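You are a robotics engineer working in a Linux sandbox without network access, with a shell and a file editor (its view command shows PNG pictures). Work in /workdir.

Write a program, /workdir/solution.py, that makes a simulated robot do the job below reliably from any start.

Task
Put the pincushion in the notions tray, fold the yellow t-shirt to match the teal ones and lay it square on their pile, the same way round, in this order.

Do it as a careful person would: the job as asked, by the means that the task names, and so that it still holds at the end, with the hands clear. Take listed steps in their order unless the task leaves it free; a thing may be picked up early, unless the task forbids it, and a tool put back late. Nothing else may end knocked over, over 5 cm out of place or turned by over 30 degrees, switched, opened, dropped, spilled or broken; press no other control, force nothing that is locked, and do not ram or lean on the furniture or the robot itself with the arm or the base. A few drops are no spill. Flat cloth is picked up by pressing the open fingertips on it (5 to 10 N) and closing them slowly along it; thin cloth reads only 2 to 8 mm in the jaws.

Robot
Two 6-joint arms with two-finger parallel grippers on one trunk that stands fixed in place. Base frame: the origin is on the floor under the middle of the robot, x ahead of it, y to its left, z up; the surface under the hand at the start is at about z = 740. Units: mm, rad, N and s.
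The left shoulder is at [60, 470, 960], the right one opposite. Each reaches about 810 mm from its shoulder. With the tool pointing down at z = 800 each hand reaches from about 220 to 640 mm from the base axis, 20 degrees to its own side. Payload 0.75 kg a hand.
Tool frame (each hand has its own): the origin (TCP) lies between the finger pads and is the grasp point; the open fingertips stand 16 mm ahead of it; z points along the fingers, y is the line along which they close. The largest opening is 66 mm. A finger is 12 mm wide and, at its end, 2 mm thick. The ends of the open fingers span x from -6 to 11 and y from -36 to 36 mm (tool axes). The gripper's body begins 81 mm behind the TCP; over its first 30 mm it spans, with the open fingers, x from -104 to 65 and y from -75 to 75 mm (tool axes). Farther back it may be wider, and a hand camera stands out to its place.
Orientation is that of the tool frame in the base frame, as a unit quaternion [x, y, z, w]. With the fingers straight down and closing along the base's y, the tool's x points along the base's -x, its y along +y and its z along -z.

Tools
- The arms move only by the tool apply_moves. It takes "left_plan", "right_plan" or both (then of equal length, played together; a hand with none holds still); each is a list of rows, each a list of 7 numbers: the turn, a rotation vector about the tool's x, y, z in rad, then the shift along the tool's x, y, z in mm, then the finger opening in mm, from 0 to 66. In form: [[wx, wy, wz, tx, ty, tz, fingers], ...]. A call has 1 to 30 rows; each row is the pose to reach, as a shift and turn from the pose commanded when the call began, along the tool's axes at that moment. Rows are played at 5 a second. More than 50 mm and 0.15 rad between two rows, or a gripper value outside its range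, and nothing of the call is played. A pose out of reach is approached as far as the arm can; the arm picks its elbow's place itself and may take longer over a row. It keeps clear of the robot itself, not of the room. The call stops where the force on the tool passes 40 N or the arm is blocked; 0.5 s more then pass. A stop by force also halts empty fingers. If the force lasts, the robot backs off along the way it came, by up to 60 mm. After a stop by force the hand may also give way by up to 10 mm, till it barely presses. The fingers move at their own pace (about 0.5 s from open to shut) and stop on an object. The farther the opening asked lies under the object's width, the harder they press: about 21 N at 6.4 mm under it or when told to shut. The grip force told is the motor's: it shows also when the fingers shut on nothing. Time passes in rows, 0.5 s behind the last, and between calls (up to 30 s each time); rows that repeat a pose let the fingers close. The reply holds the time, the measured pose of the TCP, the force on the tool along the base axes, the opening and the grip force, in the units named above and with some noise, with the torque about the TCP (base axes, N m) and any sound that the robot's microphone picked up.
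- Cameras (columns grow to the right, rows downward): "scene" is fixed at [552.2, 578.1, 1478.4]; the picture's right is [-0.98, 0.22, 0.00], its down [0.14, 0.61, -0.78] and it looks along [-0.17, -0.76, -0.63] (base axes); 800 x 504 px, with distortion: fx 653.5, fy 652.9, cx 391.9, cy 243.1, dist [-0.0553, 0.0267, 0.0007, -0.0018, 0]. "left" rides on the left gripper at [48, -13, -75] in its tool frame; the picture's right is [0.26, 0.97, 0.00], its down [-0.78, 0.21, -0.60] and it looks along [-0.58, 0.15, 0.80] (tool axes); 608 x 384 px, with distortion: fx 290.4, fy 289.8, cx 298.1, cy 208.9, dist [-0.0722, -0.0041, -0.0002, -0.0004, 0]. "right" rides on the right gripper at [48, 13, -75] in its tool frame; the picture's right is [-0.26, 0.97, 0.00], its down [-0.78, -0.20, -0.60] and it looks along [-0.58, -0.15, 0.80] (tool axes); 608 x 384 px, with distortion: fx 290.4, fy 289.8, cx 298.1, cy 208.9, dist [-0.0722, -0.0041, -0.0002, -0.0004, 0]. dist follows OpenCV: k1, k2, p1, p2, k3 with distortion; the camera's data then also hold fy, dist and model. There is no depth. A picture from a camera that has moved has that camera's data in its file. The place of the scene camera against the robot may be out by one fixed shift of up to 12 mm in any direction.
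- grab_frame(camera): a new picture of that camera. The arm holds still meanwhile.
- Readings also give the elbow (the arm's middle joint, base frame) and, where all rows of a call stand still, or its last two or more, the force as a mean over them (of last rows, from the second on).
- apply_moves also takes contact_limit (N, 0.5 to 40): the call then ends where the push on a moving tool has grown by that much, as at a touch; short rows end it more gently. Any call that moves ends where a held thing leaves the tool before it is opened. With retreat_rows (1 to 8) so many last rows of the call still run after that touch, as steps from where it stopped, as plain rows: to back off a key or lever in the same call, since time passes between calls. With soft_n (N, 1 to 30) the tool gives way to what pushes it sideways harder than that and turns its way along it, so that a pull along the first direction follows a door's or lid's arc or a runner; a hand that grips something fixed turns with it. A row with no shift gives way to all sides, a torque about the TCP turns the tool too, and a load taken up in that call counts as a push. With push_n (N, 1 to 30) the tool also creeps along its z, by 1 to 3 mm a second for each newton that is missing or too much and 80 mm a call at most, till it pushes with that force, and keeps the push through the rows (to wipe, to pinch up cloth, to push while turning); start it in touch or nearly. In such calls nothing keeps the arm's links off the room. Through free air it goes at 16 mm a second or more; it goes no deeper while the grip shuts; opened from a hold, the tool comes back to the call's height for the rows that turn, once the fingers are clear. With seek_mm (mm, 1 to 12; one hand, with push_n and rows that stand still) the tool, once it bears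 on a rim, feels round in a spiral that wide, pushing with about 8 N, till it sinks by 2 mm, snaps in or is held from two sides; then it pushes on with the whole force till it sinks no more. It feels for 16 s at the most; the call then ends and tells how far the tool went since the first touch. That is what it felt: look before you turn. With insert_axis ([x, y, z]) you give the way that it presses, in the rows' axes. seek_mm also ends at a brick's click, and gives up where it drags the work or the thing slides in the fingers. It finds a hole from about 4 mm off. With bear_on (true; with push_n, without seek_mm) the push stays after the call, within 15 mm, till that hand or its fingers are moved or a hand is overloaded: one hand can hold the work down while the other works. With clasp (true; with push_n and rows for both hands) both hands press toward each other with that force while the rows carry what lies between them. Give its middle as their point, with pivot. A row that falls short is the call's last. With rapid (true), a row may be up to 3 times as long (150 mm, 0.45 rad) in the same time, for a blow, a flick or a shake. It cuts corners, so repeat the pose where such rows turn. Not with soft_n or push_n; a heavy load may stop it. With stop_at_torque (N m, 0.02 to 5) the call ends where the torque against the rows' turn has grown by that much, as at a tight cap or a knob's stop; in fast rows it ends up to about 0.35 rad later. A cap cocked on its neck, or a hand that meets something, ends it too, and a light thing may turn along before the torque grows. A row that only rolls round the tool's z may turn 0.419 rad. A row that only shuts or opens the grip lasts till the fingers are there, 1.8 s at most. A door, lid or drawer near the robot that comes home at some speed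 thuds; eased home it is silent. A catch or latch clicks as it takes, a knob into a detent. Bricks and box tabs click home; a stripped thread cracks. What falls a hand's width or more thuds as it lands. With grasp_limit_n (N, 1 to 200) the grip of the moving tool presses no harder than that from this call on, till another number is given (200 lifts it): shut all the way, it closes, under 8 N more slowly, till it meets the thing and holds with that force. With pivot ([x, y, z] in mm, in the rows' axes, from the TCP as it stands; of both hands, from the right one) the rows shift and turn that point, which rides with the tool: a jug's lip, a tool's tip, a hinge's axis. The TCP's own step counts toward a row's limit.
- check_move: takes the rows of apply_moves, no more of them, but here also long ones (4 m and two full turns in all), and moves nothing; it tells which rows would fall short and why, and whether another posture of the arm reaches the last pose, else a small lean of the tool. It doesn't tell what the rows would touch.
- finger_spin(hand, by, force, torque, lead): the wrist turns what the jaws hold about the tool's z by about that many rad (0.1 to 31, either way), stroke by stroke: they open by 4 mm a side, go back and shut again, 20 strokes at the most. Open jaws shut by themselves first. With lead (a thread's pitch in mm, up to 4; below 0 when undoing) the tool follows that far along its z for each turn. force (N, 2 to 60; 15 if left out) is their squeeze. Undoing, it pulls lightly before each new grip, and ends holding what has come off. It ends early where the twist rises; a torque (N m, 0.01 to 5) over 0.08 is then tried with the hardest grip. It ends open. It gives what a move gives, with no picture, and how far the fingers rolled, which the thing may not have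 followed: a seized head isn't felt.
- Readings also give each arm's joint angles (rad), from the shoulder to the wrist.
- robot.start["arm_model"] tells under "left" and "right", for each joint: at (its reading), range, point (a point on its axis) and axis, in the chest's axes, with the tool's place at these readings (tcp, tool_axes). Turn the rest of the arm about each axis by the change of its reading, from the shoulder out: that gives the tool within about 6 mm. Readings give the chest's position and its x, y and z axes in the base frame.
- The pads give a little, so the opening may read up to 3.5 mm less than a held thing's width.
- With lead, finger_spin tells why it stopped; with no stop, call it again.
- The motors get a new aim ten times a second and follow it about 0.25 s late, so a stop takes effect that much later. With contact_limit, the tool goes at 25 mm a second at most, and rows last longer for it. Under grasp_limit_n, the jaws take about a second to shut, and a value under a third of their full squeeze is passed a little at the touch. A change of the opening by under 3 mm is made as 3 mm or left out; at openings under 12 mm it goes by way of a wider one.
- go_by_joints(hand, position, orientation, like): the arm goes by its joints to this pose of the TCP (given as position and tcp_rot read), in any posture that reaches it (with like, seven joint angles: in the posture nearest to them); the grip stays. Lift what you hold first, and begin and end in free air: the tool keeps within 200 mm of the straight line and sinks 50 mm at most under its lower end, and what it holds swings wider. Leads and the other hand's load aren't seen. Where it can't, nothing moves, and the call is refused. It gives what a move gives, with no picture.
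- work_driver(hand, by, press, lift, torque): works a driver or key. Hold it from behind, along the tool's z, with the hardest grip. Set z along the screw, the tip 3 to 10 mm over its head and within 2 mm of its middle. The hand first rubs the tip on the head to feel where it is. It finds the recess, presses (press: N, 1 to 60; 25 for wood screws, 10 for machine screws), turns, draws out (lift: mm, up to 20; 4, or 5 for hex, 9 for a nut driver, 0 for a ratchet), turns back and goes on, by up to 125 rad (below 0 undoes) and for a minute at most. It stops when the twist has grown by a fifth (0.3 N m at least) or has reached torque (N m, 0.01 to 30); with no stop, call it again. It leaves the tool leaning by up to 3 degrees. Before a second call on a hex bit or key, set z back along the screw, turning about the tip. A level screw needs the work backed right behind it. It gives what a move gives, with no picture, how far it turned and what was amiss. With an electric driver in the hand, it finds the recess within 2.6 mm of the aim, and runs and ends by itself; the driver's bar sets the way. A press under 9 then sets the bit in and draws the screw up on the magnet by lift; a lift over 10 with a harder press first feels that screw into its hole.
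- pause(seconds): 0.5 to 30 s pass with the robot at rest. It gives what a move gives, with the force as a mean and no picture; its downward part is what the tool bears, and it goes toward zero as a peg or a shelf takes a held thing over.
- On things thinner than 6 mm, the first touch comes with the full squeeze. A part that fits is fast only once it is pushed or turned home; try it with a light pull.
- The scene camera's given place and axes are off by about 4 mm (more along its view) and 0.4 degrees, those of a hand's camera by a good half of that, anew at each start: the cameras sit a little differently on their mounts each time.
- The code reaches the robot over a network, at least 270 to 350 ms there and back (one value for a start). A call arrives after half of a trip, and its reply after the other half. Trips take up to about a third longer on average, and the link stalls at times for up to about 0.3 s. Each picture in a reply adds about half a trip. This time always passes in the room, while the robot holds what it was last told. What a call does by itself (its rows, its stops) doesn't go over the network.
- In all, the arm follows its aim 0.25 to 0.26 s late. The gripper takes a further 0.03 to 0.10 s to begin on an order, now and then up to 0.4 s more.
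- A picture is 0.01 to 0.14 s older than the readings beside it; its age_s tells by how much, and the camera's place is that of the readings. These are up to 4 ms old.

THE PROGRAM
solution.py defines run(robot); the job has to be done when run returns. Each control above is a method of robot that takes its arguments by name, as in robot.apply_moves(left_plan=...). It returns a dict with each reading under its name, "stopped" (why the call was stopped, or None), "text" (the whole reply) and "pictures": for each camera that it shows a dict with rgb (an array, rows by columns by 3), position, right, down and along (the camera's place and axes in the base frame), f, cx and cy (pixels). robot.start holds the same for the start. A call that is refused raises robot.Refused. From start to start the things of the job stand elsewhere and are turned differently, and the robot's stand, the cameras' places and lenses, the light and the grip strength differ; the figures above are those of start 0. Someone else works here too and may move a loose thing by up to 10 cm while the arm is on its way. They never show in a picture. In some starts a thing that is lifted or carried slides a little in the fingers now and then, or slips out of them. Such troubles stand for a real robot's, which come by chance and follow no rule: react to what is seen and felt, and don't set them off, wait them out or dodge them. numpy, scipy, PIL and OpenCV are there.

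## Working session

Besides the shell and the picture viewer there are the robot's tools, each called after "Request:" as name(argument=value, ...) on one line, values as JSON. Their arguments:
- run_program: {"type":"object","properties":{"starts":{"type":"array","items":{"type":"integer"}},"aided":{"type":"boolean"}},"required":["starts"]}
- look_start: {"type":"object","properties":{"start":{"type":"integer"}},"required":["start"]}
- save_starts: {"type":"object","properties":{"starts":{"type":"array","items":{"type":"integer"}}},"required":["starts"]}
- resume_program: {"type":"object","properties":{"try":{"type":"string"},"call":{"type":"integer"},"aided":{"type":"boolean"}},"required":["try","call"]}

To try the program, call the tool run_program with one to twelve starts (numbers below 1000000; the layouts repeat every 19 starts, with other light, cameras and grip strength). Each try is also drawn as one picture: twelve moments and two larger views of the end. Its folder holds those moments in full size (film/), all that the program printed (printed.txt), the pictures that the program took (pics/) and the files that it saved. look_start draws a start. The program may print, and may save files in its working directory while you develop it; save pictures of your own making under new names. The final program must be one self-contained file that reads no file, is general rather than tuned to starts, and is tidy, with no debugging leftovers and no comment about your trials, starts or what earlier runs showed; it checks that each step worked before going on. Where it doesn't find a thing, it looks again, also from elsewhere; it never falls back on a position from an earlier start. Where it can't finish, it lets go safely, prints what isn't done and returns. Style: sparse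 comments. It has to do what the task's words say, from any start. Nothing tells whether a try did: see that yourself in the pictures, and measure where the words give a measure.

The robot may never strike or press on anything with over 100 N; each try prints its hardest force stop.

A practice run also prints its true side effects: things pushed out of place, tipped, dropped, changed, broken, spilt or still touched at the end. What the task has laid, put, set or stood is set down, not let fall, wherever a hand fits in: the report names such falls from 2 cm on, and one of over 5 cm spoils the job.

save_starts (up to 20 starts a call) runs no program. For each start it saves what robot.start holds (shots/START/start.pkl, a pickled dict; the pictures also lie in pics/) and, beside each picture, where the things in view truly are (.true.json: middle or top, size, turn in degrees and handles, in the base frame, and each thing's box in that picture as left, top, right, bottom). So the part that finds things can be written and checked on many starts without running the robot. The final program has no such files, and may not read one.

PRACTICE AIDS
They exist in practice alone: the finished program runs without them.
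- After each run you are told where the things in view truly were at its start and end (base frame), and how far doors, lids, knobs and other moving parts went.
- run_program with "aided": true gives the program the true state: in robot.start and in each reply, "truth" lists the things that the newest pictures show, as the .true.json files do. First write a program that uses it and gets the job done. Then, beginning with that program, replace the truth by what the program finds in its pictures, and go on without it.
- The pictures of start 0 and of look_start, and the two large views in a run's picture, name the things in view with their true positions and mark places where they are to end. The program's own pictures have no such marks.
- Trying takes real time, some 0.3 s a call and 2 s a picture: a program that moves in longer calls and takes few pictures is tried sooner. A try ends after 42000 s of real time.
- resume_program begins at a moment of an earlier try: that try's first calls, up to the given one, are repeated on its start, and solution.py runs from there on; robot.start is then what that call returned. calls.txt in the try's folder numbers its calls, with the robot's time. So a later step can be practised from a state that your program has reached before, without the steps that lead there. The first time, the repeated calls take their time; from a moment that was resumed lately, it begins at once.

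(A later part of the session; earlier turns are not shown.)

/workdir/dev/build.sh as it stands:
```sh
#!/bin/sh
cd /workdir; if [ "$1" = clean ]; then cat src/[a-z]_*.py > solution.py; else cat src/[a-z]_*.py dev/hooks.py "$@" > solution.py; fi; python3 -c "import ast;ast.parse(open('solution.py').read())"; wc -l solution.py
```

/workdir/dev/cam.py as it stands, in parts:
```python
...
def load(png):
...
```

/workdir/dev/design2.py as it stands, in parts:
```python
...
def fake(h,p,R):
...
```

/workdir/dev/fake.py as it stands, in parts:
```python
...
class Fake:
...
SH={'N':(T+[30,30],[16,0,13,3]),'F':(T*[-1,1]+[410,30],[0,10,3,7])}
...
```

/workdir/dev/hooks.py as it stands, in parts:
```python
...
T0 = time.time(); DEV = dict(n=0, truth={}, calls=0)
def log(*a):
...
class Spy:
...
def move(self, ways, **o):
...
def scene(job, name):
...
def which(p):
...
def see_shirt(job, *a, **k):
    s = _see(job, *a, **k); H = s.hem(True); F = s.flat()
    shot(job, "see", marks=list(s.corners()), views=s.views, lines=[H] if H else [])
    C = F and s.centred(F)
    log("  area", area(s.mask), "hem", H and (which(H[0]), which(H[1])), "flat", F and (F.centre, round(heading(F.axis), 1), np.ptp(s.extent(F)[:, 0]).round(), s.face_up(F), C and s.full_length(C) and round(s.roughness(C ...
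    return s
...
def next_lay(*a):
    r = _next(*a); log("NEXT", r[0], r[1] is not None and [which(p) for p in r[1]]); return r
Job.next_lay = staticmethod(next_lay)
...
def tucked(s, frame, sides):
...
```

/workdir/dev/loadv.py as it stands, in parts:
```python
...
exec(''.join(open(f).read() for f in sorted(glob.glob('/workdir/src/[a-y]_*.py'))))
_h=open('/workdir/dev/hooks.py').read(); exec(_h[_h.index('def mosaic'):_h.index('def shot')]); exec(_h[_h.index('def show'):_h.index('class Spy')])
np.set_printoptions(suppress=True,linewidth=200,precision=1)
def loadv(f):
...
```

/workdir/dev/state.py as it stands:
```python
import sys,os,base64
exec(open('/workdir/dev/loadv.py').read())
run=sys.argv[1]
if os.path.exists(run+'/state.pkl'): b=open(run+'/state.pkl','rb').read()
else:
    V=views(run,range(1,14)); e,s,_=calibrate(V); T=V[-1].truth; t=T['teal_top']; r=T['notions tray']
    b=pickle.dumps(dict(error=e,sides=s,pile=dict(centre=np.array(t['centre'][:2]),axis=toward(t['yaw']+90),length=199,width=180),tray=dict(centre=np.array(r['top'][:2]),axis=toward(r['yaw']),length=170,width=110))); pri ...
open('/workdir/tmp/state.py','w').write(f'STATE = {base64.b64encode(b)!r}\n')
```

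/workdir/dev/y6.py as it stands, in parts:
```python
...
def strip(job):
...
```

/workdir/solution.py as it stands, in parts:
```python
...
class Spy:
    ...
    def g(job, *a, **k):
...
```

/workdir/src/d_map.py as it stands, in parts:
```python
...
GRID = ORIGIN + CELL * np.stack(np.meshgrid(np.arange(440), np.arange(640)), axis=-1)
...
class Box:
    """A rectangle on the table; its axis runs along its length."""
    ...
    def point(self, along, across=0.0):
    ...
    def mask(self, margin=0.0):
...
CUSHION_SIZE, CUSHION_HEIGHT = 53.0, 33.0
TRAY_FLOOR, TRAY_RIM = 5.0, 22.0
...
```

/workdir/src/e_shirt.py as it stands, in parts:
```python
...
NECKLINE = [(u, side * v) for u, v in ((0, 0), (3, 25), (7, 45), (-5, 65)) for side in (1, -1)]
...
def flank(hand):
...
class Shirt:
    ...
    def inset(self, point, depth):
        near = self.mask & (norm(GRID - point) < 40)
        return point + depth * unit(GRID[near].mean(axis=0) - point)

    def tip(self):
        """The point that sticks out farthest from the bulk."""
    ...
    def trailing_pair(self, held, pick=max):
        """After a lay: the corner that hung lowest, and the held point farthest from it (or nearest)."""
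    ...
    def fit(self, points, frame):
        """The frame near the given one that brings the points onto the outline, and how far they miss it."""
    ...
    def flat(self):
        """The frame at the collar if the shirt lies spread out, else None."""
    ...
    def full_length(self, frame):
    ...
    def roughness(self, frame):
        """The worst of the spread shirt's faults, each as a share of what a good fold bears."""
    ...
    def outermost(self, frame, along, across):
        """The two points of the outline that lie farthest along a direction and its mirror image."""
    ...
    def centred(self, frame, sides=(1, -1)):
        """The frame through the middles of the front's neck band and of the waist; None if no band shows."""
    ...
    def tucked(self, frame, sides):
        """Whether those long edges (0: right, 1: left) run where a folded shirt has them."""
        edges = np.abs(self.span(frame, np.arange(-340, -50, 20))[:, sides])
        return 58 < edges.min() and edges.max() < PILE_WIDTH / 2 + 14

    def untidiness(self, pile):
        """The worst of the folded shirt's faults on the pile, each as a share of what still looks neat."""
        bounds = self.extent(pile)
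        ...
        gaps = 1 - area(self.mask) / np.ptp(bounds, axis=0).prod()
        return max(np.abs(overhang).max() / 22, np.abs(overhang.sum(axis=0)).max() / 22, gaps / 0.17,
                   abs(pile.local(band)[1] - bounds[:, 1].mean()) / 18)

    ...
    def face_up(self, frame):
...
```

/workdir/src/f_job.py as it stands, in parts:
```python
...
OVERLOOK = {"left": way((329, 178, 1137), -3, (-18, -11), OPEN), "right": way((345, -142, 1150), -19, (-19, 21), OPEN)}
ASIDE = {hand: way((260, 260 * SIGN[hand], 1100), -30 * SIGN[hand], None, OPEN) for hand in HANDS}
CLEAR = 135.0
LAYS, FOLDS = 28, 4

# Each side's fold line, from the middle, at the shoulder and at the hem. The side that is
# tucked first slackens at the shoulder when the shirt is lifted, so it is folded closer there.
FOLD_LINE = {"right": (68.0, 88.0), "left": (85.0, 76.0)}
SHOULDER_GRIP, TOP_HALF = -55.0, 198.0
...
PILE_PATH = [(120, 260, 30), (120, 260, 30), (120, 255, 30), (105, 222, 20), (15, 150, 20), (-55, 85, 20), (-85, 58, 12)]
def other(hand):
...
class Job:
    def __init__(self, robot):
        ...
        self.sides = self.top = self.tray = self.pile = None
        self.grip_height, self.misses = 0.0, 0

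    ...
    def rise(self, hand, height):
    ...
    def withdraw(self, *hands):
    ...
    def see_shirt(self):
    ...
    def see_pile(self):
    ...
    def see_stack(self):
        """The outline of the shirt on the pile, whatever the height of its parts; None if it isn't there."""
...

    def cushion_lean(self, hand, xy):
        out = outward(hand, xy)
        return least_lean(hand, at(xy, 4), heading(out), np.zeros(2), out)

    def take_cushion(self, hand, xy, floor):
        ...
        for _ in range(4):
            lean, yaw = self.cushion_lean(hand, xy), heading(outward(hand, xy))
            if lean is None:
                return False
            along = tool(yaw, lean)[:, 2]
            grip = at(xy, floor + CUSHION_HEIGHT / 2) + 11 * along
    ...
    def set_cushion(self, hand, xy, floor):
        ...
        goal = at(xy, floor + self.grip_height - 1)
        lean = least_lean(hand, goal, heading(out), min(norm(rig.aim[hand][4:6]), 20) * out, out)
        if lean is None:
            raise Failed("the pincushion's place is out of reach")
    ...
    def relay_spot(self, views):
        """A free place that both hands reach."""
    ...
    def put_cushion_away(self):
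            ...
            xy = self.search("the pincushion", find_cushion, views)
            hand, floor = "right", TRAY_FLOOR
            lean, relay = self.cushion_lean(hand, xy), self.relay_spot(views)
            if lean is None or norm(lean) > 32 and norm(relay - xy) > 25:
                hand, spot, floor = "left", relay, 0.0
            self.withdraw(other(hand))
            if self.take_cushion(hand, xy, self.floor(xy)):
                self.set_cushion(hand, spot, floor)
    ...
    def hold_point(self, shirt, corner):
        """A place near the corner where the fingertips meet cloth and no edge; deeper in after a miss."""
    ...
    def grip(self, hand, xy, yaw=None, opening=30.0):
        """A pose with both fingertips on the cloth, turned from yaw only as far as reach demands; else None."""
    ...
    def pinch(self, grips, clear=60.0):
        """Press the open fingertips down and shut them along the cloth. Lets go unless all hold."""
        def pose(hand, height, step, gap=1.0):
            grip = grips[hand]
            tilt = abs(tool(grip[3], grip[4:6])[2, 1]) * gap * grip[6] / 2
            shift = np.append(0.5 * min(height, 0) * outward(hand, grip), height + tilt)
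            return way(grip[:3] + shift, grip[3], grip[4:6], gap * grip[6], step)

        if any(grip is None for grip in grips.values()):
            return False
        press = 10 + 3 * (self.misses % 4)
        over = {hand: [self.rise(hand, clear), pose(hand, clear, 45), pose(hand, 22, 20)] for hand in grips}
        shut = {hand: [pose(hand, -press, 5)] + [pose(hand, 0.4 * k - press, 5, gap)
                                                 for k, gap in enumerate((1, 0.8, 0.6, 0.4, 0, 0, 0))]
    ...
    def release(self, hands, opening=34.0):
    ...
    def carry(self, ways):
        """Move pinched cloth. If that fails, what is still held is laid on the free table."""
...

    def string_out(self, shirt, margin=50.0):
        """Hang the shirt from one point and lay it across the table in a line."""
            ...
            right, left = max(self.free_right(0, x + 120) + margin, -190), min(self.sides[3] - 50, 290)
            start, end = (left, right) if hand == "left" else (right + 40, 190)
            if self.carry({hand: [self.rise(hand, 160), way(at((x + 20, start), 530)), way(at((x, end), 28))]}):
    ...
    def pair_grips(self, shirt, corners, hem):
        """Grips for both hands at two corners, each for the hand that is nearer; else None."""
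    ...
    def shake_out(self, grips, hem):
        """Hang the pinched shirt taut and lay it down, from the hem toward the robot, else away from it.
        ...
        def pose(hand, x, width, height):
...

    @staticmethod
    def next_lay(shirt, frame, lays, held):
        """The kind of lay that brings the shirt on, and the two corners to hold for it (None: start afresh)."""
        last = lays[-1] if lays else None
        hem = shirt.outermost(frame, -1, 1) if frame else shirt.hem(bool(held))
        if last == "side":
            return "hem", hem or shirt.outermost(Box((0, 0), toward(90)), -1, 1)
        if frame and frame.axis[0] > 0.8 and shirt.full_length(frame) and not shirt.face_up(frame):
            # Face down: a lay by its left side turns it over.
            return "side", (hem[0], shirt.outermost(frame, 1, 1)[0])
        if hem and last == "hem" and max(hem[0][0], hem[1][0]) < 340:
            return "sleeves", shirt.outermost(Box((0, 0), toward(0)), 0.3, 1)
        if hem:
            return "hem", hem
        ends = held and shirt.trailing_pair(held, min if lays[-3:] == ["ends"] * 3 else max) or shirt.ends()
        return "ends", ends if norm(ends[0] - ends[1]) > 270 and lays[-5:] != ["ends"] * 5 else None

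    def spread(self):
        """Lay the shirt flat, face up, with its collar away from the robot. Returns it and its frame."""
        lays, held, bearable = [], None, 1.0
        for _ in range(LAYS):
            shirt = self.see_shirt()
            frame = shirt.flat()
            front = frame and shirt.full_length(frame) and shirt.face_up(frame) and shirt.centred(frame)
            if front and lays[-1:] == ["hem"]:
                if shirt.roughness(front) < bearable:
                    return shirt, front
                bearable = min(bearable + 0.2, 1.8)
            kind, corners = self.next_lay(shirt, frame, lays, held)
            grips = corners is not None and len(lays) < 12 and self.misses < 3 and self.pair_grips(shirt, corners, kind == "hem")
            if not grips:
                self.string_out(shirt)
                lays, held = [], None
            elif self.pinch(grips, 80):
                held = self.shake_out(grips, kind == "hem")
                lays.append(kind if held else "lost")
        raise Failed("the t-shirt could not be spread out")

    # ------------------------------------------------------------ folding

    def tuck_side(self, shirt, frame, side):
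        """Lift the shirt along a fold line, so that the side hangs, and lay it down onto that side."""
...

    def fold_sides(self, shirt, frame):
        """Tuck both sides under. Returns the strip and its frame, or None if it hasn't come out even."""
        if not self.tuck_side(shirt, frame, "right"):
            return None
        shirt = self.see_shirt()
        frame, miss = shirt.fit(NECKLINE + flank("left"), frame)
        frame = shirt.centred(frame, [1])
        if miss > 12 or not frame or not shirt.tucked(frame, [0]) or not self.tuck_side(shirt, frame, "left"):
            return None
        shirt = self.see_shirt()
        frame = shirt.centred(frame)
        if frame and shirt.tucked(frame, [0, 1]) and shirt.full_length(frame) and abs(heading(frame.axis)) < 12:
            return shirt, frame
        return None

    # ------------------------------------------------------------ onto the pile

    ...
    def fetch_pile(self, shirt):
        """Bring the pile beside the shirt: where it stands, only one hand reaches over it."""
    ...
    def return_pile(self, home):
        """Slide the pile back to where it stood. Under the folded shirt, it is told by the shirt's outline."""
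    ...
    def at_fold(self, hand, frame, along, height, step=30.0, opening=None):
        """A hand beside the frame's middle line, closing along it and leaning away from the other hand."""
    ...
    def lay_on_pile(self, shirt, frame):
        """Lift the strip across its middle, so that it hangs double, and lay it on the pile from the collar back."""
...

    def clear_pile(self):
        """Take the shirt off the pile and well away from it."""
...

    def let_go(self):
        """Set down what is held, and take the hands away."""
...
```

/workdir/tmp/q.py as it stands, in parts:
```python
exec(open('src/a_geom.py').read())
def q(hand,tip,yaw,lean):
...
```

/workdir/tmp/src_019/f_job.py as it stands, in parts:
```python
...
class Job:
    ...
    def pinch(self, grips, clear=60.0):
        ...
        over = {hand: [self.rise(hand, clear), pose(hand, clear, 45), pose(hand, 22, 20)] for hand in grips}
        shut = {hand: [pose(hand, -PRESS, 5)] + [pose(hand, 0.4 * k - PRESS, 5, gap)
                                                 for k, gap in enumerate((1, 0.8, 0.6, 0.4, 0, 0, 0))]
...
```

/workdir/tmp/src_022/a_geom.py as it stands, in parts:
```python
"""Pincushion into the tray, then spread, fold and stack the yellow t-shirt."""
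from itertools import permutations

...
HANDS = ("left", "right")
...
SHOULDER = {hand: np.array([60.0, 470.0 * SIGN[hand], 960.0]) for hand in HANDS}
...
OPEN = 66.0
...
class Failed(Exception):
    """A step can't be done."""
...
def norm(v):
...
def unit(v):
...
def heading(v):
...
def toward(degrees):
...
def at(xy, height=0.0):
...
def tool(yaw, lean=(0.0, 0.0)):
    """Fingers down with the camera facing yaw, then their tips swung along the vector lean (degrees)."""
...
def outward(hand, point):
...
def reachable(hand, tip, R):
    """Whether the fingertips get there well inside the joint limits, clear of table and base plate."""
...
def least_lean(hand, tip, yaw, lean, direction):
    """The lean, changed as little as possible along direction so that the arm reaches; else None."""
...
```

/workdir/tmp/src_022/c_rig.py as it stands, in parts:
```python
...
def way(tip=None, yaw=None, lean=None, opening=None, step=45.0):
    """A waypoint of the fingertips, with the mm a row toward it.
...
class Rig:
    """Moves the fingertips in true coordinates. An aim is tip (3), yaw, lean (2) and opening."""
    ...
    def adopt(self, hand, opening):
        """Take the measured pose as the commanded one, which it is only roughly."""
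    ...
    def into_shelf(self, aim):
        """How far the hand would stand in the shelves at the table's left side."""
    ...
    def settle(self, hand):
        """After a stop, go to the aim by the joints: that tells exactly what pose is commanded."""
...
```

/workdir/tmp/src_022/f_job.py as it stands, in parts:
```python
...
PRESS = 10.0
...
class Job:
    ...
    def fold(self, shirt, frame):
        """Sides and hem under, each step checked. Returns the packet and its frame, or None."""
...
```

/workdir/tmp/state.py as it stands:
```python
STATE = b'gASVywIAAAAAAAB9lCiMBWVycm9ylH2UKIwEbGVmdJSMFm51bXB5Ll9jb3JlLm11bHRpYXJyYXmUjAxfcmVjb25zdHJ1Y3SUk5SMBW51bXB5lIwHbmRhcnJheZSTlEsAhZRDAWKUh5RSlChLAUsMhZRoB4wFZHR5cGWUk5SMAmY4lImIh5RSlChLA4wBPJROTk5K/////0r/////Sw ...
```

```bash
cd /workdir; cat > dev/path.py <<'E'
import sys,glob,re
for f in sorted(glob.glob(f'runs/{sys.argv[1]}_start*/log.txt')):
    out=[];L=open(f).read().split('\n');ctx=''
    for i,l in enumerate(L):
        if l.startswith('NEXT'): ctx=l.split()[1]
        elif l.startswith('> string_out'): ctx='STR'
        elif l.startswith('> tuck_side'): ctx='tuck'
        elif l.startswith('> lay_on_pile'): ctx='LAY'
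        elif l.startswith('> clear_pile'): out.append('CLEAR')
        elif l.startswith('PINCH'):
            w=re.findall(r"'(\w+@\d+|\?)'",l); h=next((x for x in L[i+1:] if x.startswith('  held')),'')
            out.append(ctx+('' if ctx in('tuck','LAY') else '('+','.join(w).replace('hem','h')+')')+('' if 'True' in h else '!miss'))
        elif l.startswith('  area') and 'flat None' not in l: out.append('{'+l.split(', ')[-2][0]+l.split(', ')[-1].replace('np.float64(','').replace('np.False_','short')[:5].strip(')')+'}')
        elif l.startswith('NOTE') and l.split()[2]=='False': out.append('REJECT')
        elif l.startswith('STACK'): out.append('U='+l.split()[5])
        elif l.startswith('VAR'): out.append('\n   ['+l[4:]+']')
        elif 'left the tool' in l: out.append('!slip')
        elif 'stopped in row' in l: out.append('!stop'+''.join(re.findall(r'at (\d+) N',l)))
        elif l.startswith('Traceback'): out.append('TRACEBACK')
    print(f.split('/')[1][9:],' '.join(out))
E
python3 dev/path.py 023; python3 dev/path.py 022
```

```text
100 
   [A]
102 
   [A]
103 
   [B] STR(A@32) ends(h0@11,A@30) ends(B@8,A@24) hem(h0@4,h1@10) {T0.76} tuck REJECT ends(A@109,h1@35)!miss ends(h0@10,A@103) ends(h1@10,A@146) hem(h1@6,h0@10) !slip ends(A@57,h0@26)!miss ends(A@50,h0@22)!miss ends(A@95,B@24) ends(A@45,h0@13) ends(B@184,h0@9) ends(B@173,A@13) ends(B@70,h0@66) STR(B@162) ends(h1@33,B@168) ends(h0@48,B@169) ends(h1@27,B@159) STR(h1@20) ends(B@144,h1@10) ends(B@129,h0@21) hem(h1@27,h0@13) sleeves(A@22,B@109) hem(h1@5,h0@9) {FNone} side(A@30,h1@5) hem(h0@10,h1@10) sleeves(B@46,A@26) hem(h0@5,h1@11) {T0.93} tuck REJECT
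105 
   [A] STR(A@24) ends(h0@5,A@10) ends(B@15,A@12)!miss ends(B@18,A@11) hem(h0@21,h1@17) {Tnp.fl} tuck tuck LAY U=1.83 CLEAR STR(h1@113)!miss STR(h0@30)!miss STR(h1@168)!miss !stop60 STR(B@13) U=inf ends(h0@34,B@62)!miss !stop48 ends(h0@34,B@59)!miss !stop40 ends(h0@37,B@56)!miss !stop44 STR(h0@38)!miss !stop52 STR(B@48) ends(h1@11,B@53) ends(A@14,B@12) hem(h1@18,h0@21) {FNone} STR(A@31) ends(h0@9,A@37) ends(B@16,A@27) hem(h0@9,h1@19) {Tnp.fl} tuck tuck LAY U=2.45 U=2.11
107 
   [A] STR(A@28) ends(h0@27,A@17) ends(B@8,A@19) hem(h0@8,h1@14) {Tnp.fl} tuck tuck LAY U=0.46 U=0.62
109 
   [A] STR(A@22) ends(h0@15,A@28) ends(B@9,A@9) hem(h0@18,h1@15) {Tnp.fl} tuck tuck LAY U=0.84 U=1.0
110 
   [A]
111 
   [A] STR(A@24) ends(h0@11,A@17) ends(B@12,A@15) hem(h0@13,h1@13) {Tnp.fl} tuck !slip hem(h0@16,h1@18) {Tnp.fl} tuck tuck LAY U=1.82 U=1.58
112 
   [A] STR(A@25) ends(h0@19,A@34) ends(B@14,A@25) hem(h0@12,h1@17) {Tnp.fl} tuck tuck ends(h0@35,B@86) hem(h0@39,h1@61) sleeves(B@17,A@9) hem(h0@51,h1@42) {F2.04} sleeves(B@81,A@4) hem(h0@16,h1@49) sleeves(B@32,A@7) hem(h0@15,h1@13) {Tnp.fl} sleeves(B@63,A@3) {FNone} hem(h0@19,h1@16) {T1.16} tuck tuck LAY U=1.56 U=1.51
113 
   [A] STR(A@22) ends(h0@8,A@11) ends(B@16,A@9) hem(h0@11,h1@20) {Tnp.fl} tuck REJECT ends(h0@18,A@93) hem(h0@10,h1@13) !slip ends(h0@39,A@14) ends(B@4,A@21) hem(h0@19,h1@16) {T0.75} tuck tuck LAY U=1.5 U=1.26
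98 
   [B] STR(A@24) ends(h0@12,A@37) ends(B@15,A@29) hem(h0@14,h1@18) {Tnp.fl} tuck REJECT hem(h0@24,h1@29) sleeves(B@47,A@19) hem(h0@21,h1@15) {Tnp.fl} sleeves(B@56,A@17) hem(h0@23,h1@20) {Tnp.fl} tuck REJECT
99 
   [B] STR(A@23) ends(h0@10,A@28) ends(B@13,A@20) ends(h0@1,A@17) ends(h0@4,B@13) ends(A@86,B@17) hem(h1@16,h0@8) {FNone} STR(A@11) ends(h0@7,A@8) ends(B@14,A@14) hem(h0@13,h1@19) {Tnp.fl} tuck!miss tuck REJECT ends(B@63,h1@22) ends(B@53,A@10) hem(h0@17,h1@17) {Tnp.fl} tuck REJECT
0 
   [1] STR(A@30) STR(B@14,A@25) STR(h0@10,h1@10) {nTrue} tuck tuck tuck U=[[66.0, U=[[79.0,
1 
   [2] STR(A@23) STR(h0@57,A@35) STR(h0@83,h1@22) STR(h0@91,h1@15) STR(h0@64,h1@27) {nTrue} STR(B@64,A@20) {nTrue} STR(h0@24,h1@20) {nTrue} tuck tuck!miss tuck tuck U=[[72.0, U=[[72.0,
11 
   [2] STR(A@28) STR(h0@24,A@37) STR(B@10,A@22) STR(h0@4,h1@18) {nTrue} tuck tuck tuck U=[[81.0, U=[[83.0,
12 
   [3] STR(A@24) STR(h1@15,A@19) STR(h0@17,h1@20) {nTrue} STR(B@5,A@13)!miss {nTrue} STR(B@10,A@13)!miss {nTrue} STR(B@11,A@16)!miss !stop47 {nTrue} STR(B@12,A@15)!miss {nTrue} STR(B@10,A@26) STR(h0@9,h1@13) TRACEBACK
13 
   [1] STR(A@33) STR(h0@21,A@33) STR(B@8,A@37) STR(h0@15,h1@47) STR(B@21,A@44) STR(h0@17,h1@12) {nTrue} tuck tuck tuck U=[[74.0, U=[[84.0,
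14 
   [2] STR(A@24) STR(h0@8,A@26) STR(B@14,A@26) STR(h0@19,h1@14) {nTrue} tuck tuck TRACEBACK
2 
   [3] STR(A@32) STR(h0@8,A@18) STR(B@5,A@9) STR(h0@24,h1@12) {nTrue} tuck tuck tuck tuck U=[[83.0, U=[[83.0,
3 
   [3] STR(A@25) STR(h0@14,A@35) STR(B@17,A@30) STR(h1@17,A@24) STR(h1@11,A@13) STR(h0@11,B@53) STR(h1@20)!miss STR(h1@19) STR(B@13,h1@29) STR(B@11,A@51) TRACEBACK
4 
   [1] STR(A@22) STR(h0@11,A@20) STR(B@16,h1@145) {nFalse} STR(h0@12)!miss STR(B@11) STR(h1@11,B@15) STR(A@9,B@14) STR(h1@14,h0@18) {nFalse} STR(h1@16) STR(A@132,h1@18) TRACEBACK
6 
   [2] STR(A@33) STR(h0@25,A@23) STR(B@7,A@22) STR(h0@18,h1@9) {nTrue} STR(h0@19,h1@19) {nTrue} STR(B@36,A@14) STR(h0@18,h1@11)!miss STR(h0@16,h1@15) {nTrue} tuck tuck tuck U=[[87.0, U=[[58.0,
8 
   [3] STR(A@32) STR(h0@16,A@25) STR(B@5,h1@157) STR(h0@14)!miss STR(h0@13) STR(A@14,h0@14) STR(A@11,B@6) STR(h1@13,h0@12) {nFalse} STR(h1@15) STR(B@169,h1@11) TRACEBACK
9 
   [1] STR(A@22) STR(h0@38,A@22) STR(B@12,A@10) STR(h0@4,h1@19) {nTrue} tuck tuck tuck U=[[88.0, U=[[55.0,
```

```bash
cd /workdir; cp -r src tmp/src_023; grep -nE "^PILE|^NOTE strip|> lay_on_pile" runs/023_start{111,105}/log.txt | cut -c1-150; sed -n '140,150p' runs/023_start111/calls.txt | cut -c1-100; grep -n "" runs/023_start111/calls.txt | sed -n '1,3p' | cut -c1-120
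cat > dev/mkres.py <<'E'
import sys,re,base64,pickle,numpy as np
# mkres.py run_dir nth  -> tmp/state.py for resuming right before that lay_on_pile
d=sys.argv[1]; L=open(d+'/log.txt').read().split('\n'); i=[k for k,l in enumerate(L) if l.startswith('> lay_on_pile')][int(sys.argv[2])]
S=pickle.load(open(d+'/state.pkl','rb')); num=lambda s:list(map(float,re.findall(r'-?[\d.]+',s)))
p=num(next(l for l in L[i::-1] if l.startswith('PILE'))); n=num(next(l for l in L[i::-1] if l.startswith('NOTE strip')))
open('tmp/state.py','w').write(f"STATE = dict(error={ {k:v.tolist() for k,v in S['error'].items()} }, sides={list(map(float,S['sides']))}, tray={[S['tray']['centre'].tolist(),S['tray']['axis'].tolist(),float(S['tray']['length']),float(S['tray']['width'])]}, pile={p[:5]}, frame={n[:3]}, ext={n[-2:]})\n")
print(L[i])
E
cat > dev/r1.py <<'E'
def restore(robot):
    job = Job(Spy(robot)); rig = job.rig; S = STATE
    rig.error = {h: np.array(e) for h, e in S["error"].items()}; job.sides = near, far, right, left = S["sides"]; rig.shelf = np.array([near + 270, left])
    job.top = ((GRID > [near + 3, right + 8]) & (GRID < [far - 8, left - 2])).all(axis=-1)
    job.tray = Box(S["tray"][0], np.array(S["tray"][1]), *S["tray"][2:]); job.pile = Box(S["pile"][:2], toward(S["pile"][2]), *S["pile"][3:])
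    for h in HANDS: rig.adopt(h, OPEN); rig.settle(h)
    return job, Box(S["frame"][:2], toward(S["frame"][2])), S["ext"]
def run(robot):
    try:
        job, frame, ext = restore(robot); experiment(job, frame, ext)
    except Exception: log(traceback.format_exc()); print(traceback.format_exc()[-600:])
    print("wall", round(time.time() - T0)); print("".join(l for l in open("log.txt") if l.startswith(("STACK", "  GAP", "  held"))))
E
cat > tmp/x.py <<'E'
def experiment(job, frame, ext):
    along, pile = ext[1] - TOP_HALF, Box(job.pile.point(2, 3), job.pile.axis)
    job.rig.move({"right": [job.rise("right", CLEAR), OVERLOOK["right"]]})
    job.pinch({hand: job.at_fold(hand, frame, along, 0, 45, 40) for hand in HANDS})
    P = [(pile, *step) for step in PILE_PATH]
    for k, steps in enumerate([[(frame, along + 30, 130)], [(frame, along + 45, 190)], [(frame, along + 60, 255)], P[:3], P[3:4], P[4:5], P[5:]]):
        job.carry({hand: [job.rise(hand, 12)] * (k == 0) + [job.at_fold(hand, *step) for step in steps] for hand in HANDS}); scene(job, f"st{k}")
    job.release(HANDS, 40); job.see_stack()
E
python3 dev/mkres.py runs/023_start111 0; dev/build.sh tmp/state.py dev/r1.py tmp/x.py
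```

```text
runs/023_start111/log.txt:161:NOTE strip True [647.7  15.4] -0.1 [[-90, -84, -80, -78, -74, -70, -68, -67], [80, 80, 82, 80, 80, 80, 82, 79]] [-389.8 
runs/023_start111/log.txt:166:PILE ([337.0, -446.0], 13.1, 199, 180) [([338.0, -443.0], 14.0), ([334.0, -447.0], 11.0)]
runs/023_start111/log.txt:177:PILE ([341.0, -198.0], -0.0, 198, 180) [([342.0, -195.0], 1.0), ([338.0, -205.0], -1.0)]
runs/023_start111/log.txt:178:> lay_on_pile c148
runs/023_start105/log.txt:137:NOTE strip True [645.5  28.9] 1.2 [[-76, -81, -80, -79, -79, -78, -77, -76], [82, 81, 81, 80, 79, 78, 77, 74]] [-386.6  
runs/023_start105/log.txt:142:PILE ([357.0, -443.0], -10.1, 201, 182) [([354.0, -443.0], -10.0), ([346.0, -450.0], -12.0)]
runs/023_start105/log.txt:153:PILE ([363.0, -177.0], 10.3, 202, 187) [([360.0, -174.0], 10.0), ([356.0, -180.0], 8.0)]
runs/023_start105/log.txt:154:> lay_on_pile c130
runs/023_start105/log.txt:221:PILE ([351.0, -200.0], 3.9, 197, 178) [([346.0, -201.0], 4.0), ([349.0, -195.0], 5.0)]
runs/023_start105/log.txt:240:PILE ([360.0, -440.0], -13.1, 197, 176) [([355.0, -442.0], -13.0), ([356.0, -441.0], -12.0)]
runs/023_start105/log.txt:414:NOTE strip True [639.2  32.2] 4.7 [[-81, -80, -80, -79, -76, -77, -76, -75], [80, 79, 80, 80, 79, 77, 80, 77]] [-381.9  
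runs/023_start105/log.txt:419:PILE ([360.0, -439.0], -12.8, 197, 175) [([355.0, -442.0], -13.0), ([356.0, -441.0], -12.0)]
runs/023_start105/log.txt:430:PILE ([370.0, -204.0], 11.8, 197, 187) [([364.0, -201.0], 12.0), ([371.0, -207.0], 10.0)]
runs/023_start105/log.txt:431:> lay_on_pile c331
140 302.3 s apply_moves
141 307.9 s apply_moves
142 309.1 s apply_moves
143 310.5 s apply_moves
144 311.7 s apply_moves
145 315.3 s apply_moves
146 315.6 s grab_frame
147 318.4 s apply_moves
148 318.7 s grab_frame
149 322.2 s apply_moves
150 328.8 s apply_moves
1:1 1.7 s apply_moves
2:2 2.7 s go_by_joints
3:3 3.8 s go_by_joints
> lay_on_pile c148
1494 solution.py
```

```bash
cd /workdir; python3 - <<'E'
import re
def sub(f,a,b,n=1):
    s=open(f).read(); assert s.count(a)>=1,(f,a); assert n!=1 or s.count(a)==1,(f,a,s.count(a)); open(f,'w').write(s.replace(a,b))
J='src/f_job.py'
sub('src/a_geom.py','from itertools import permutations','from itertools import permutations, product')
sub(J,'''    def cushion_lean(self, hand, xy):
        out = outward(hand, xy)
        return least_lean(hand, at(xy, 4), heading(out), np.zeros(2), out)
''','''    def cushion_pose(self, hand, xy):
        """The most nearly upright yaw and lean at which the hand gets around the pincushion; else None."""
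        away = heading(outward(hand, xy))
        for swing, tilt in sorted(product(range(-90, 91, 15), range(-40, 71, 4)), key=lambda o: abs(o[0]) / 6 + abs(o[1])):
            yaw, lean = away + swing, tilt * toward(away + swing)
            R = tool(yaw, lean)
            tips = at(xy, CUSHION_HEIGHT / 2) + np.outer([14, -64], R[:, 2])
            if reachable(hand, tips, np.array([R, R])).all() and self.rig.into_shelf(way(tips[0], yaw, lean)) < 0:
                return yaw, lean
        return None
''')
sub(J,'''            lean, yaw = self.cushion_lean(hand, xy), heading(outward(hand, xy))
            if lean is None:
                return False
''','''            pose = self.cushion_pose(hand, xy)
            if pose is None:
                return False
            yaw, lean = pose
''')
sub(J,'''        lean = least_lean(hand, goal, heading(out), min(norm(rig.aim[hand][4:6]), 20) * out, out)
''','''        tilt = np.clip(rig.aim[hand][4:6] @ toward(rig.aim[hand][3]), -15, 20)
        lean = least_lean(hand, goal, heading(out), tilt * out, out)
''')
sub(J,'''            hand, floor = "right", TRAY_FLOOR
            lean, relay = self.cushion_lean(hand, xy), self.relay_spot(views)
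            if lean is None or norm(lean) > 32 and norm(relay - xy) > 25:
''','''            hand, floor, relay = "right", TRAY_FLOOR, self.relay_spot(views)
            left, right = (self.cushion_pose(side, xy) for side in HANDS)
            if left and (not right or norm(right[1]) > 32 and norm(relay - xy) > 25):
''')
sub(J,'''            tilt = abs(tool(grip[3], grip[4:6])[2, 1]) * gap * grip[6] / 2
''','''            tilt = abs(tool(grip[3], grip[4:6])[2, 1]) * gap * grip[6] / 2
            if height < 0:
                # The arm is stiffer near its shoulder.
                height *= np.clip(norm(grip[:2] - SHOULDER[hand][:2]) / 430, 0.75, 1) ** 2
''')
sub(J,'''        press = 10 + 3 * (self.misses % 4)
''','')
sub(J,'''[pose(hand, -press, 5)] + [pose(hand, 0.4 * k - press, 5, gap)''','''[pose(hand, -PRESS, 5)] + [pose(hand, 0.4 * k - PRESS, 5, gap)''')
sub(J,'''CLEAR = 135.0
LAYS, FOLDS = 28, 4
''','''CLEAR, PRESS = 135.0, 10.0
LAYS = 70
# The untidiness that is put up with at each further fold.
BEARABLE = (1.0, 1.0, 1.0, 1.1, 1.2, 1.3)
''')
sub(J,'''# Each side's fold line, from the middle, at the shoulder and at the hem. The side that is
# tucked first slackens at the shoulder when the shirt is lifted, so it is folded closer there.
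FOLD_LINE = {"right": (68.0, 88.0), "left": (85.0, 76.0)}''','''# Each side's fold line, from the middle, at the shoulder and at the hem; the folds slacken when the shirt is lifted.
FOLD_LINE = {"right": (76.0, 76.0), "left": (82.0, 70.0)}''')
sub(J,'self.grip_height, self.misses = 0.0, 0','self.grip_height, self.misses, self.lays_left = 0.0, 0, LAYS')
s=open(J).read()
a=s.index('    def string_out('); b=s.index('        self.withdraw(other(hand))\n        if self.pinch({hand: self.grip(hand, point)}')
s=s[:a]+'''    def string_out(self, shirt, corner=None, hands=HANDS, margin=50.0):
        """Hang the shirt from one point and lay it across the table in a line, with that point last."""
        if corner is None or self.misses > 1:
            corner = shirt.ends()[self.misses % 2] if self.misses > 1 else shirt.tip()
        for point in (self.hold_point(shirt, corner), self.hold_point(shirt, GRID[shirt.mask].mean(axis=0))):
            hand = next((hand for hand in hands if self.grip(hand, point) is not None), None)
            if hand:
                break
        else:
            raise Failed("the t-shirt is out of reach")
'''+s[b:]
s=s.replace('''(right + 40, 190)''','''(right + 20, 230)''')
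a=s.index('    @staticmethod\n    def next_lay'); b=s.index('    # ------------------------------------------------------------ folding')
s=s[:a]+'''    @staticmethod
    def next_lay(shirt, frame, lays, held):
        """The kind of lay that brings the shirt on, and the corners to hold for it."""
        if frame and shirt.full_length(frame) and not shirt.face_up(frame):
            # Strung out by this sleeve, a shirt that lies face down comes to lie face up.
            return "line", shirt.outermost(frame, 0.3, 1)[0]
        hem = shirt.outermost(frame, -1, 1) if frame else shirt.hem(bool(held))
        if len(lays) > 10:
            return "line", None
        if hem and lays[-1:] == ["hem"] and max(hem[0][0], hem[1][0]) < 340:
            return "sleeves", shirt.outermost(Box((0, 0), toward(0)), 0.3, 1)
        if hem:
            return "hem", hem
        ends = held and shirt.trailing_pair(held, min if lays[-3:] == ["ends"] * 3 else max) or shirt.ends()
        if norm(ends[0] - ends[1]) > (270 if held else 330) and lays[-5:] != ["ends"] * 5:
            return "ends", ends
        return "line", None

    def spread(self):
        """Lay the shirt flat, face up, with its collar away from the robot. Returns it and its frame."""
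        lays, held, bearable = [], None, 1.0
        while self.lays_left:
            shirt = self.see_shirt()
            frame = shirt.flat()
            front = frame and shirt.full_length(frame) and shirt.face_up(frame) and shirt.centred(frame)
            if front and lays[-1:] == ["hem"]:
                if shirt.roughness(front) < bearable:
                    return shirt, front
                bearable = min(bearable + 0.2, 1.8)
            self.lays_left -= 1
            kind, corners = self.next_lay(shirt, frame, lays, held)
            grips = kind != "line" and self.misses < 3 and self.pair_grips(shirt, corners, kind == "hem")
            if not grips:
                self.string_out(shirt, corners if kind == "line" else None)
                lays, held = [], None
            elif self.pinch(grips, 80):
                held = self.shake_out(grips, kind == "hem")
                lays.append(kind if held else "lost")
        raise Failed("the t-shirt could not be spread out")

'''+s[b:]
a=s.index('    def fold_sides('); b=s.index('    # ------------------------------------------------------------ onto the pile')
s=s[:a]+'''    def fold_sides(self, shirt, frame):
        """Tuck both sides under. Returns the strip and its frame; if it isn't even, undoes it and returns None."""
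        if not self.tuck_side(shirt, frame, "right"):
            return None
        shirt = self.see_shirt()
        fitted, miss = shirt.fit(NECKLINE + flank("left"), frame)
        fitted = shirt.centred(fitted, [1])
        if miss < 12 and fitted and shirt.tucked(fitted, [0]):
            done, shirt = self.tuck_side(shirt, fitted, "left"), self.see_shirt()
            fitted = done and shirt.centred(fitted)
            if fitted and shirt.tucked(fitted, [0, 1]) and shirt.full_length(fitted) and abs(heading(fitted.axis)) < 9:
                return shirt, fitted
        self.string_out(shirt, frame.point(-10, -90))
        return None

'''+s[b:]
a=s.index('    def clear_pile('); b=s.index('    def let_go(')
s=s[:a]+'''    def clear_pile(self, margin):
        """Take the shirt off the pile, by its left shoulder, and well away from it."""
        for _ in range(6):
            shirt = self.see_shirt()
            if not (shirt.mask & self.pile.mask(45)).any():
                return
            self.string_out(shirt, self.pile.point(68, 52), HANDS[::-1], margin)
        raise Failed("the t-shirt could not be taken off the pile for another fold")

    def pile_up(self, shirt, frame, home):
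        """Fetch the pile, lay the strip on it and slide it back. Returns how untidy the shirt lies."""
        if abs(heading(self.pile.axis)) > 50:
            raise Failed("the hands can't lay the t-shirt the way round that the pile lies")
        try:
            self.fetch_pile(shirt)
            stack = self.lay_on_pile(shirt, frame) and self.see_stack()
            fault = stack.untidiness(self.pile) if stack else np.inf
            if fault > 4:
                self.clear_pile(150)
                self.see_pile()
            return fault
        finally:
            self.let_go()
            self.return_pile(home)

    def stack_shirt(self):
        """Fold the shirt onto the pile; if it doesn't come out neat, take it off and fold it anew."""
        home = None
        for bearable in BEARABLE:
            if home:
                self.clear_pile(70)
            strip = None
            while not strip:
                strip = self.fold_sides(*self.spread())
            self.see_pile()
            if not home or norm(home.centre - self.pile.centre) > 45:
                home = self.pile
            if self.pile_up(*strip, home) < bearable:
                return
        raise Failed("the t-shirt did not come out neat")

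'''+s[b:]
open(J,'w').write(s)
S='src/e_shirt.py'
sub(S,'''        near = self.mask & (norm(GRID - point) < 40)
        return point + depth * unit(GRID[near].mean(axis=0) - point)''','''        cloth = GRID[self.mask]
        apart = norm(cloth - point)
        return point + depth * unit(cloth[apart < apart.min() + 40].mean(axis=0) - point)''')
sub(S,'return 58 < edges.min()','return 48 < edges.min()')
sub(S,'return max(np.abs(overhang).max() / 22, np.abs(overhang.sum(axis=0)).max() / 22, gaps / 0.17,','return max(overhang.max() / 17, -overhang.min() / 20, np.abs(overhang.sum(axis=0)).max() / 22, gaps / 0.17,')
H='dev/hooks.py'
sub(H,'''log("NEXT", r[0], r[1] is not None and [which(p) for p in r[1]])''','''log("NEXT", r[0])''')
sub(H,'C and s.full_length(C) and round(s.roughness(C), 2)','C and bool(s.full_length(C)) and round(float(s.roughness(C)), 2)')
E
cat > tmp/c1.py <<'E'
import sys; exec(open('/workdir/dev/loadv.py').read())
class R: pass
job=Job.__new__(Job); job.rig=Rig.__new__(Rig); job.rig.shelf=np.array([200+270,290.])
for y in range(260,-121,-40):
    print(y,' '.join('|'.join('   --   ' if (p:=job.cushion_pose(h,np.array([x,y],float))) is None else '%4d,%3d'%(p[0],p[1]@toward(p[0])) for h in HANDS)+'  ' for x in (190,210,235,270,330,420,520)))
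E
cat dev/loadv.py | head -5; python3 tmp/c1.py
```

```text
import pickle,glob,sys
exec(''.join(open(f).read() for f in sorted(glob.glob('/workdir/src/[a-y]_*.py'))))
_h=open('/workdir/dev/hooks.py').read(); exec(_h[_h.index('def mosaic'):_h.index('def shot')]); exec(_h[_h.index('def show'):_h.index('class Spy')])
np.set_printoptions(suppress=True,linewidth=200,precision=1)
def loadv(f):Traceback (most recent call last):
  File "/workdir/tmp/c1.py", line 5, in <module>
    print(y,' '.join('|'.join('   --   ' if (p:=job.cushion_pose(h,np.array([x,y],float))) is None else '%4d,%3d'%(p[0],p[1]@toward(p[0])) for h in HANDS)+'  ' for x in (190,210,235,270,330,420,520)))
            ~~~~~~~~^^^^^^^^^^^^^^^^^^^^^^^^^^^^^^^^^^^^^^^^^^^^^^^^^^^^^^^^^^^^^^^^^^^^^^^^^^^^^^^^^^^^^^^^^^^^^^^^^^^^^^^^^^^^^^^^^^^^^^^^^^^^^^^^^^^^^^^^^^^^^^^^^^^^^^^^^^^^^^^^^^^^^^^^^^^^^^^^^^^
  File "/workdir/tmp/c1.py", line 5, in <genexpr>
    print(y,' '.join('|'.join('   --   ' if (p:=job.cushion_pose(h,np.array([x,y],float))) is None else '%4d,%3d'%(p[0],p[1]@toward(p[0])) for h in HANDS)+'  ' for x in (190,210,235,270,330,420,520)))
                     ~~~~~~~~^^^^^^^^^^^^^^^^^^^^^^^^^^^^^^^^^^^^^^^^^^^^^^^^^^^^^^^^^^^^^^^^^^^^^^^^^^^^^^^^^^^^^^^^^^^^^^^^^^^^^^^^^^^^^^^^^^^^^^^^^^^^^
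  File "/workdir/tmp/c1.py", line 5, in <genexpr>
    print(y,' '.join('|'.join('   --   ' if (p:=job.cushion_pose(h,np.array([x,y],float))) is None else '%4d,%3d'%(p[0],p[1]@toward(p[0])) for h in HANDS)+'  ' for x in (190,210,235,270,330,420,520)))
                                                ~~~~~~~~~~~~~~~~^^^^^^^^^^^^^^^^^^^^^^^^^
  File "<string>", line 926, in cushion_pose
  File "<string>", line 126, in reachable
  File "<string>", line 75, in outward
ValueError: operands could not be broadcast together with shapes (2,3) (2,) 
```

```bash
cd /workdir; python3 - <<'E'
J='src/f_job.py'; s=open(J).read()
s=s.replace("if reachable(hand, tips, np.array([R, R])).all() and self.rig","if all(reachable(hand, tip, R) for tip in tips) and self.rig")
open(J,'w').write(s)
E
time python3 tmp/c1.py
```

```text
260    1,-40|   --       -24,-32|   --       -35,-16|   --       -45,  0|   --       -37,  0|   --       -30,  8|   --       -84,-24|   --     
220   -2,-39|   --       -29,-31|   --       -40,-16|   --       -49,  0|  88, 43    -42,  0|   --       -49,  0|   --       -43,  0|   --     
180   -5,-40|   --        -2,-28|   --       -43,-16| 119, 43    -54,  0|  87, 32    -47,  0|  67, 35    -38,  0|   --       -32,  0|   --     
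140   -8,-40| 137, 44     -5,-27| 136, 44    -32,-15| 118, 43    -57,  0|  86, 20    -50,  0|  66, 24    -42,  0|  59, 40    -35,  0|   --     
100  -10,-40| 137, 44     -7,-28| 135, 44    -34,-16| 117, 44    -60,  0|  69,  7    -53,  0|  64, 12    -45,  0|  57, 28    -38,  3|  36, 52  
60  -12,-40| 151, 44    -24,-32| -15,-32    -36,-16|  -3,-16    -62,  0|  68,  0    -56,  0|  63,  4    -48,  0|  55, 16    -41,  8|  49, 36  
20    1,-40|   0,-40    -26,-31|  -2,-27    -38,-15|  25,-16    -64,  0|  66,  0    -59,  0|  61,  0    -51,  0|  53,  8    -44, 15|  46, 28  
-20    0,-40|  -1,-40      2,-27|  26,-31    -25,-16|  38,-15    -66,  0|  64,  0    -61,  0|  59,  0    -53,  8|  51,  0    -46, 28|  44, 15  
-60 -151, 44|  12,-40     15,-32|  24,-32      3,-16|  36,-16    -68,  0|  62,  0    -63,  4|  56,  0    -55, 16|  48,  0    -49, 36|  41,  8  
-100 -137, 44|  10,-40   -135, 44|   7,-28   -117, 44|  34,-16    -69,  7|  60,  0    -64, 12|  53,  0    -57, 28|  45,  0    -66, 52|  38,  3  
real	0m3.558s
user	0m3.702s
sys	0m0.056s
```

```bash
cd /workdir; cat > dev/mkres.py <<'E'
import sys,re,pickle,numpy as np
# mkres.py run_dir:nth ...  -> tmp/state.py for resuming right before that lay_on_pile
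out=[]
for a in sys.argv[1:]:
    d,nth=a.split(':'); L=open(d+'/log.txt').read().split('\n'); i=[k for k,l in enumerate(L) if l.startswith('> lay_on_pile')][int(nth)]
    S=pickle.load(open(d+'/state.pkl','rb')); num=lambda s:list(map(float,re.findall(r'-?[\d.]+',s)))
    p=num(next(l for l in L[i::-1] if l.startswith('PILE'))); n=num(next(l for l in L[i::-1] if l.startswith('NOTE strip')))
    c=int(num(L[i])[0]); t=float(open(d+'/calls.txt').read().split('\n')[c-1].split()[1])
    out.append(f"dict(t={t}, error={ {k:v.tolist() for k,v in S['error'].items()} }, sides={list(map(float,S['sides']))}, tray={[S['tray']['centre'].tolist(),S['tray']['axis'].tolist(),float(S['tray']['length']),float(S['tray']['width'])]}, pile={p[:5]}, frame={n[:3]}, ext={n[-2:]})")
    print(d,c,t)
open('tmp/state.py','w').write('STATES = ['+',\n'.join(out)+']\n')
E
sed -i 's/S = STATE$/S = min(STATES, key=lambda s: abs(s["t"] - robot.start["t"]))/' dev/r1.py
python3 dev/mkres.py runs/023_start111:0 runs/023_start105:0; dev/build.sh tmp/state.py dev/r1.py tmp/x.py; cat > tmp/fr.py <<'E'
import sys,os; sys.argv=['x']; exec(open('/workdir/dev/fake.py').read().split("if __name__")[0])
r=Fake(16,SH['N']); os.system('rm -rf tmp/fake; mkdir -p tmp/fake'); g={}; exec(compile(open('solution.py').read(),'/workdir/solution.py','exec'),g); r.start['t']=318.; os.chdir('tmp/fake'); g['run'](r); os.system('grep -E "^  c|GAP" log.txt | cut -c1-170')
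E
python3 tmp/fr.py
```

```text
runs/023_start111 148 318.7
runs/023_start105 130 290.1
1521 solution.py
  c3 t=8.1 w=0 | r [345, -142, 1150, -19, -19, 21, 66] err [ 0.1 -0.8  8.3] F [0 0 0] op 66.0 
  c4 t=12.3 w=0 | l [448, 70, 762, 90, 0, -30, 40] err [ 9.2 -4.2 10.6] F [0 0 0] op 40.0 | r [448, -38, 762, -90, 0, 18, 40] err [-0.5  3.8  5.2] F [0 0 0] op 40.0 
  c5 t=16.0 w=0 | l [445, 72, 732, 90, 0, -30, 0] err [ 8.5 -4.  13.8] F [0 0 0] op 3 | r [445, -41, 732, -90, 0, 18, 0] err [ 4.8  8.2 13.4] F [0 0 0] op 3 
  c6 t=18.0 w=0 | l [478, 70, 870, 90, 0, -30, 0] err [ 8.  -2.9 28.2] F [0 0 0] op 3 | r [478, -38, 870, -90, 0, 18, 0] err [ 5.9  1.5 12.4] F [0 0 0] op 3 
  c8 t=19.8 w=0 | l [493, 70, 930, 90, 0, -30, 0] err [ 5.3 -0.9 20.6] F [0 0 0] op 3 | r [493, -38, 930, -90, 1, 19, 0] err [ 4.5  0.2 12.7] F [0 0 0] op 3 
  c10 t=21.7 w=0 | l [508, 70, 995, 90, 0, -30, 0] err [ 3.4  0.5 12.5] F [0 0 0] op 3 | r [508, -38, 995, -90, 7, 25, 0] err [ 2.5 -0.1 33.1] F [0 0 0] op 3 
  c12 t=24.9 w=0 | l [463, -141, 995, 90, 15, -53, 0] err [-1.5 -3.1 17. ] F [0 0 0] op 3 | r [463, -249, 995, -90, 0, 18, 0] err [ 0.7 -1.6 10.6] F [0 0 0] op 3 
  c14 t=26.6 w=0 | l [448, -141, 962, 90, 12, -49, 0] err [-2.8 -1.7  7.5] F [0 0 0] op 3 | r [448, -249, 962, -90, 0, 18, 0] err [-0.9  2.8 13.1] F [0 0 0] op 3 
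  c16 t=29.0 w=0 | l [358, -141, 890, 90, 1, -32, 0] err [-0.5 -5.  14.9] F [0 0 0] op 3 | r [358, -249, 890, -90, 0, 18, 0] err [0.6 2.8 8.3] F [0 0 0] op 3 
  c18 t=32.1 w=0 | l [258, -141, 798, 90, -9, -30, 0] err [ 1.7 -3.2  9.3] F [0 0 0] op 3 | r [258, -249, 798, -90, -9, 18, 0] err [-0.6 -0.8  0.5] F [0 0 0] op 3 
  c20 t=34.5 w=1 | l [258, -141, 848, 90, -9, -30, 40] err [ 4.6 -7.5 33.8] F [0 0 0] op 40.0 | r [258, -249, 848, -90, -9, 18, 40] err [8.  4.  9.4] F [0 0 0] op 40.0 
  c21 t=40.6 w=1 | l [260, 260, 1100, -30, 0, 0, 66] err [ 1.1  1.5 11.2] F [0 0 0] op 66.0 
  c22 t=43.8 w=1 | r [268, -54, 1070, -20, -11, 4, 66] err [-1.1  1.6  8.8] F [0 0 0] op 66.0 
  c24 t=46.5 w=1 | r [318, -192, 1070, 20, -11, -4, 66] err [-1.5 -4.5 10.5] F [0 0 0] op 66.0 
  c26 t=49.1 w=1 | r [292, -304, 1070, 60, -6, -10, 66] err [-0.3 -2.9  5.6] F [0 0 0] op 66.0 
wall 2
  held True
STACK stack v3 c27 untidy inf ext [-93.  20. 245. 236.] gaps 0.25 est [ 62. 237.] -14 corners [[-221, 512], [-221, 512], [-221, 512], [-221, 512]] neck [-221.  512.] top 0 own [[-13, 344], [56, 620], [270, 199], [374, 616]] [([338.0, -443.0], 14.0), ([334.0, -447.0], 11.0)]
```

Request:
resume_program(try="023_start111", call=148, aided=true)

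```text
start 111: the program ran to its end; ended at 371 s after 28 calls; force stops 0; side effects: tee pile was pushed out of place; picture: runs/024_start111/film.png
truly, at the start (base frame, mm): pincushion middle [369.0, 205.0, 756.0], turned 86.0 degrees; notions tray top [587.0, -269.0, 745.0], turned -72.0 degrees; yellow t-shirt middle [373.0, 45.0, 770.0], its own corners (two of the hem, then the upper outer ends) [[315.0, 43.0, 741.0], [343.0, 101.0, 741.0], [379.0, 142.0, 741.0], [411.0, 17.0, 741.0]], the middle of its top edge [374.0, 98.0, 772.0], 21% lying open; folded teal t-shirt middle [338.0, -443.0, 770.0], turned -76.0 degrees
truly, at the end (base frame, mm): pincushion middle [579.0, -250.0, 761.0], turned 11.0 degrees; notions tray top [588.0, -271.0, 745.0], turned -73.0 degrees; yellow t-shirt middle [325.0, -193.0, 792.0], its own corners (two of the hem, then the upper outer ends) [[390.0, -122.0, 786.0], [404.0, -283.0, 784.0], [378.0, -187.0, 787.0], [369.0, -219.0, 791.0]], the middle of its top edge [431.0, -189.0, 782.0], 31% lying open; folded teal t-shirt middle [342.0, -195.0, 770.0], turned -89.0 degrees; folded teal t-shirt middle [338.0, -205.0, 750.0], turned -91.0 degrees; notions tray middle [588.0, -271.0, 751.0], turned -73.0 degrees
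wall 1201
  held True
STACK stack v3 c28 untidy 0.91 ext [-105.  -96.  101.  104.] gaps 0.12 est [-1. -3.] -1 corners [[68, -100], [84, 90], [-107, 81], [-92, -75]] neck [89.  4.] top 816.0 own [[49, 72], [60, -89], [36, 7], [27, -24]] [([342.0, -195.0], 1.0), ([338.0, -205.0], -1.0)]
```

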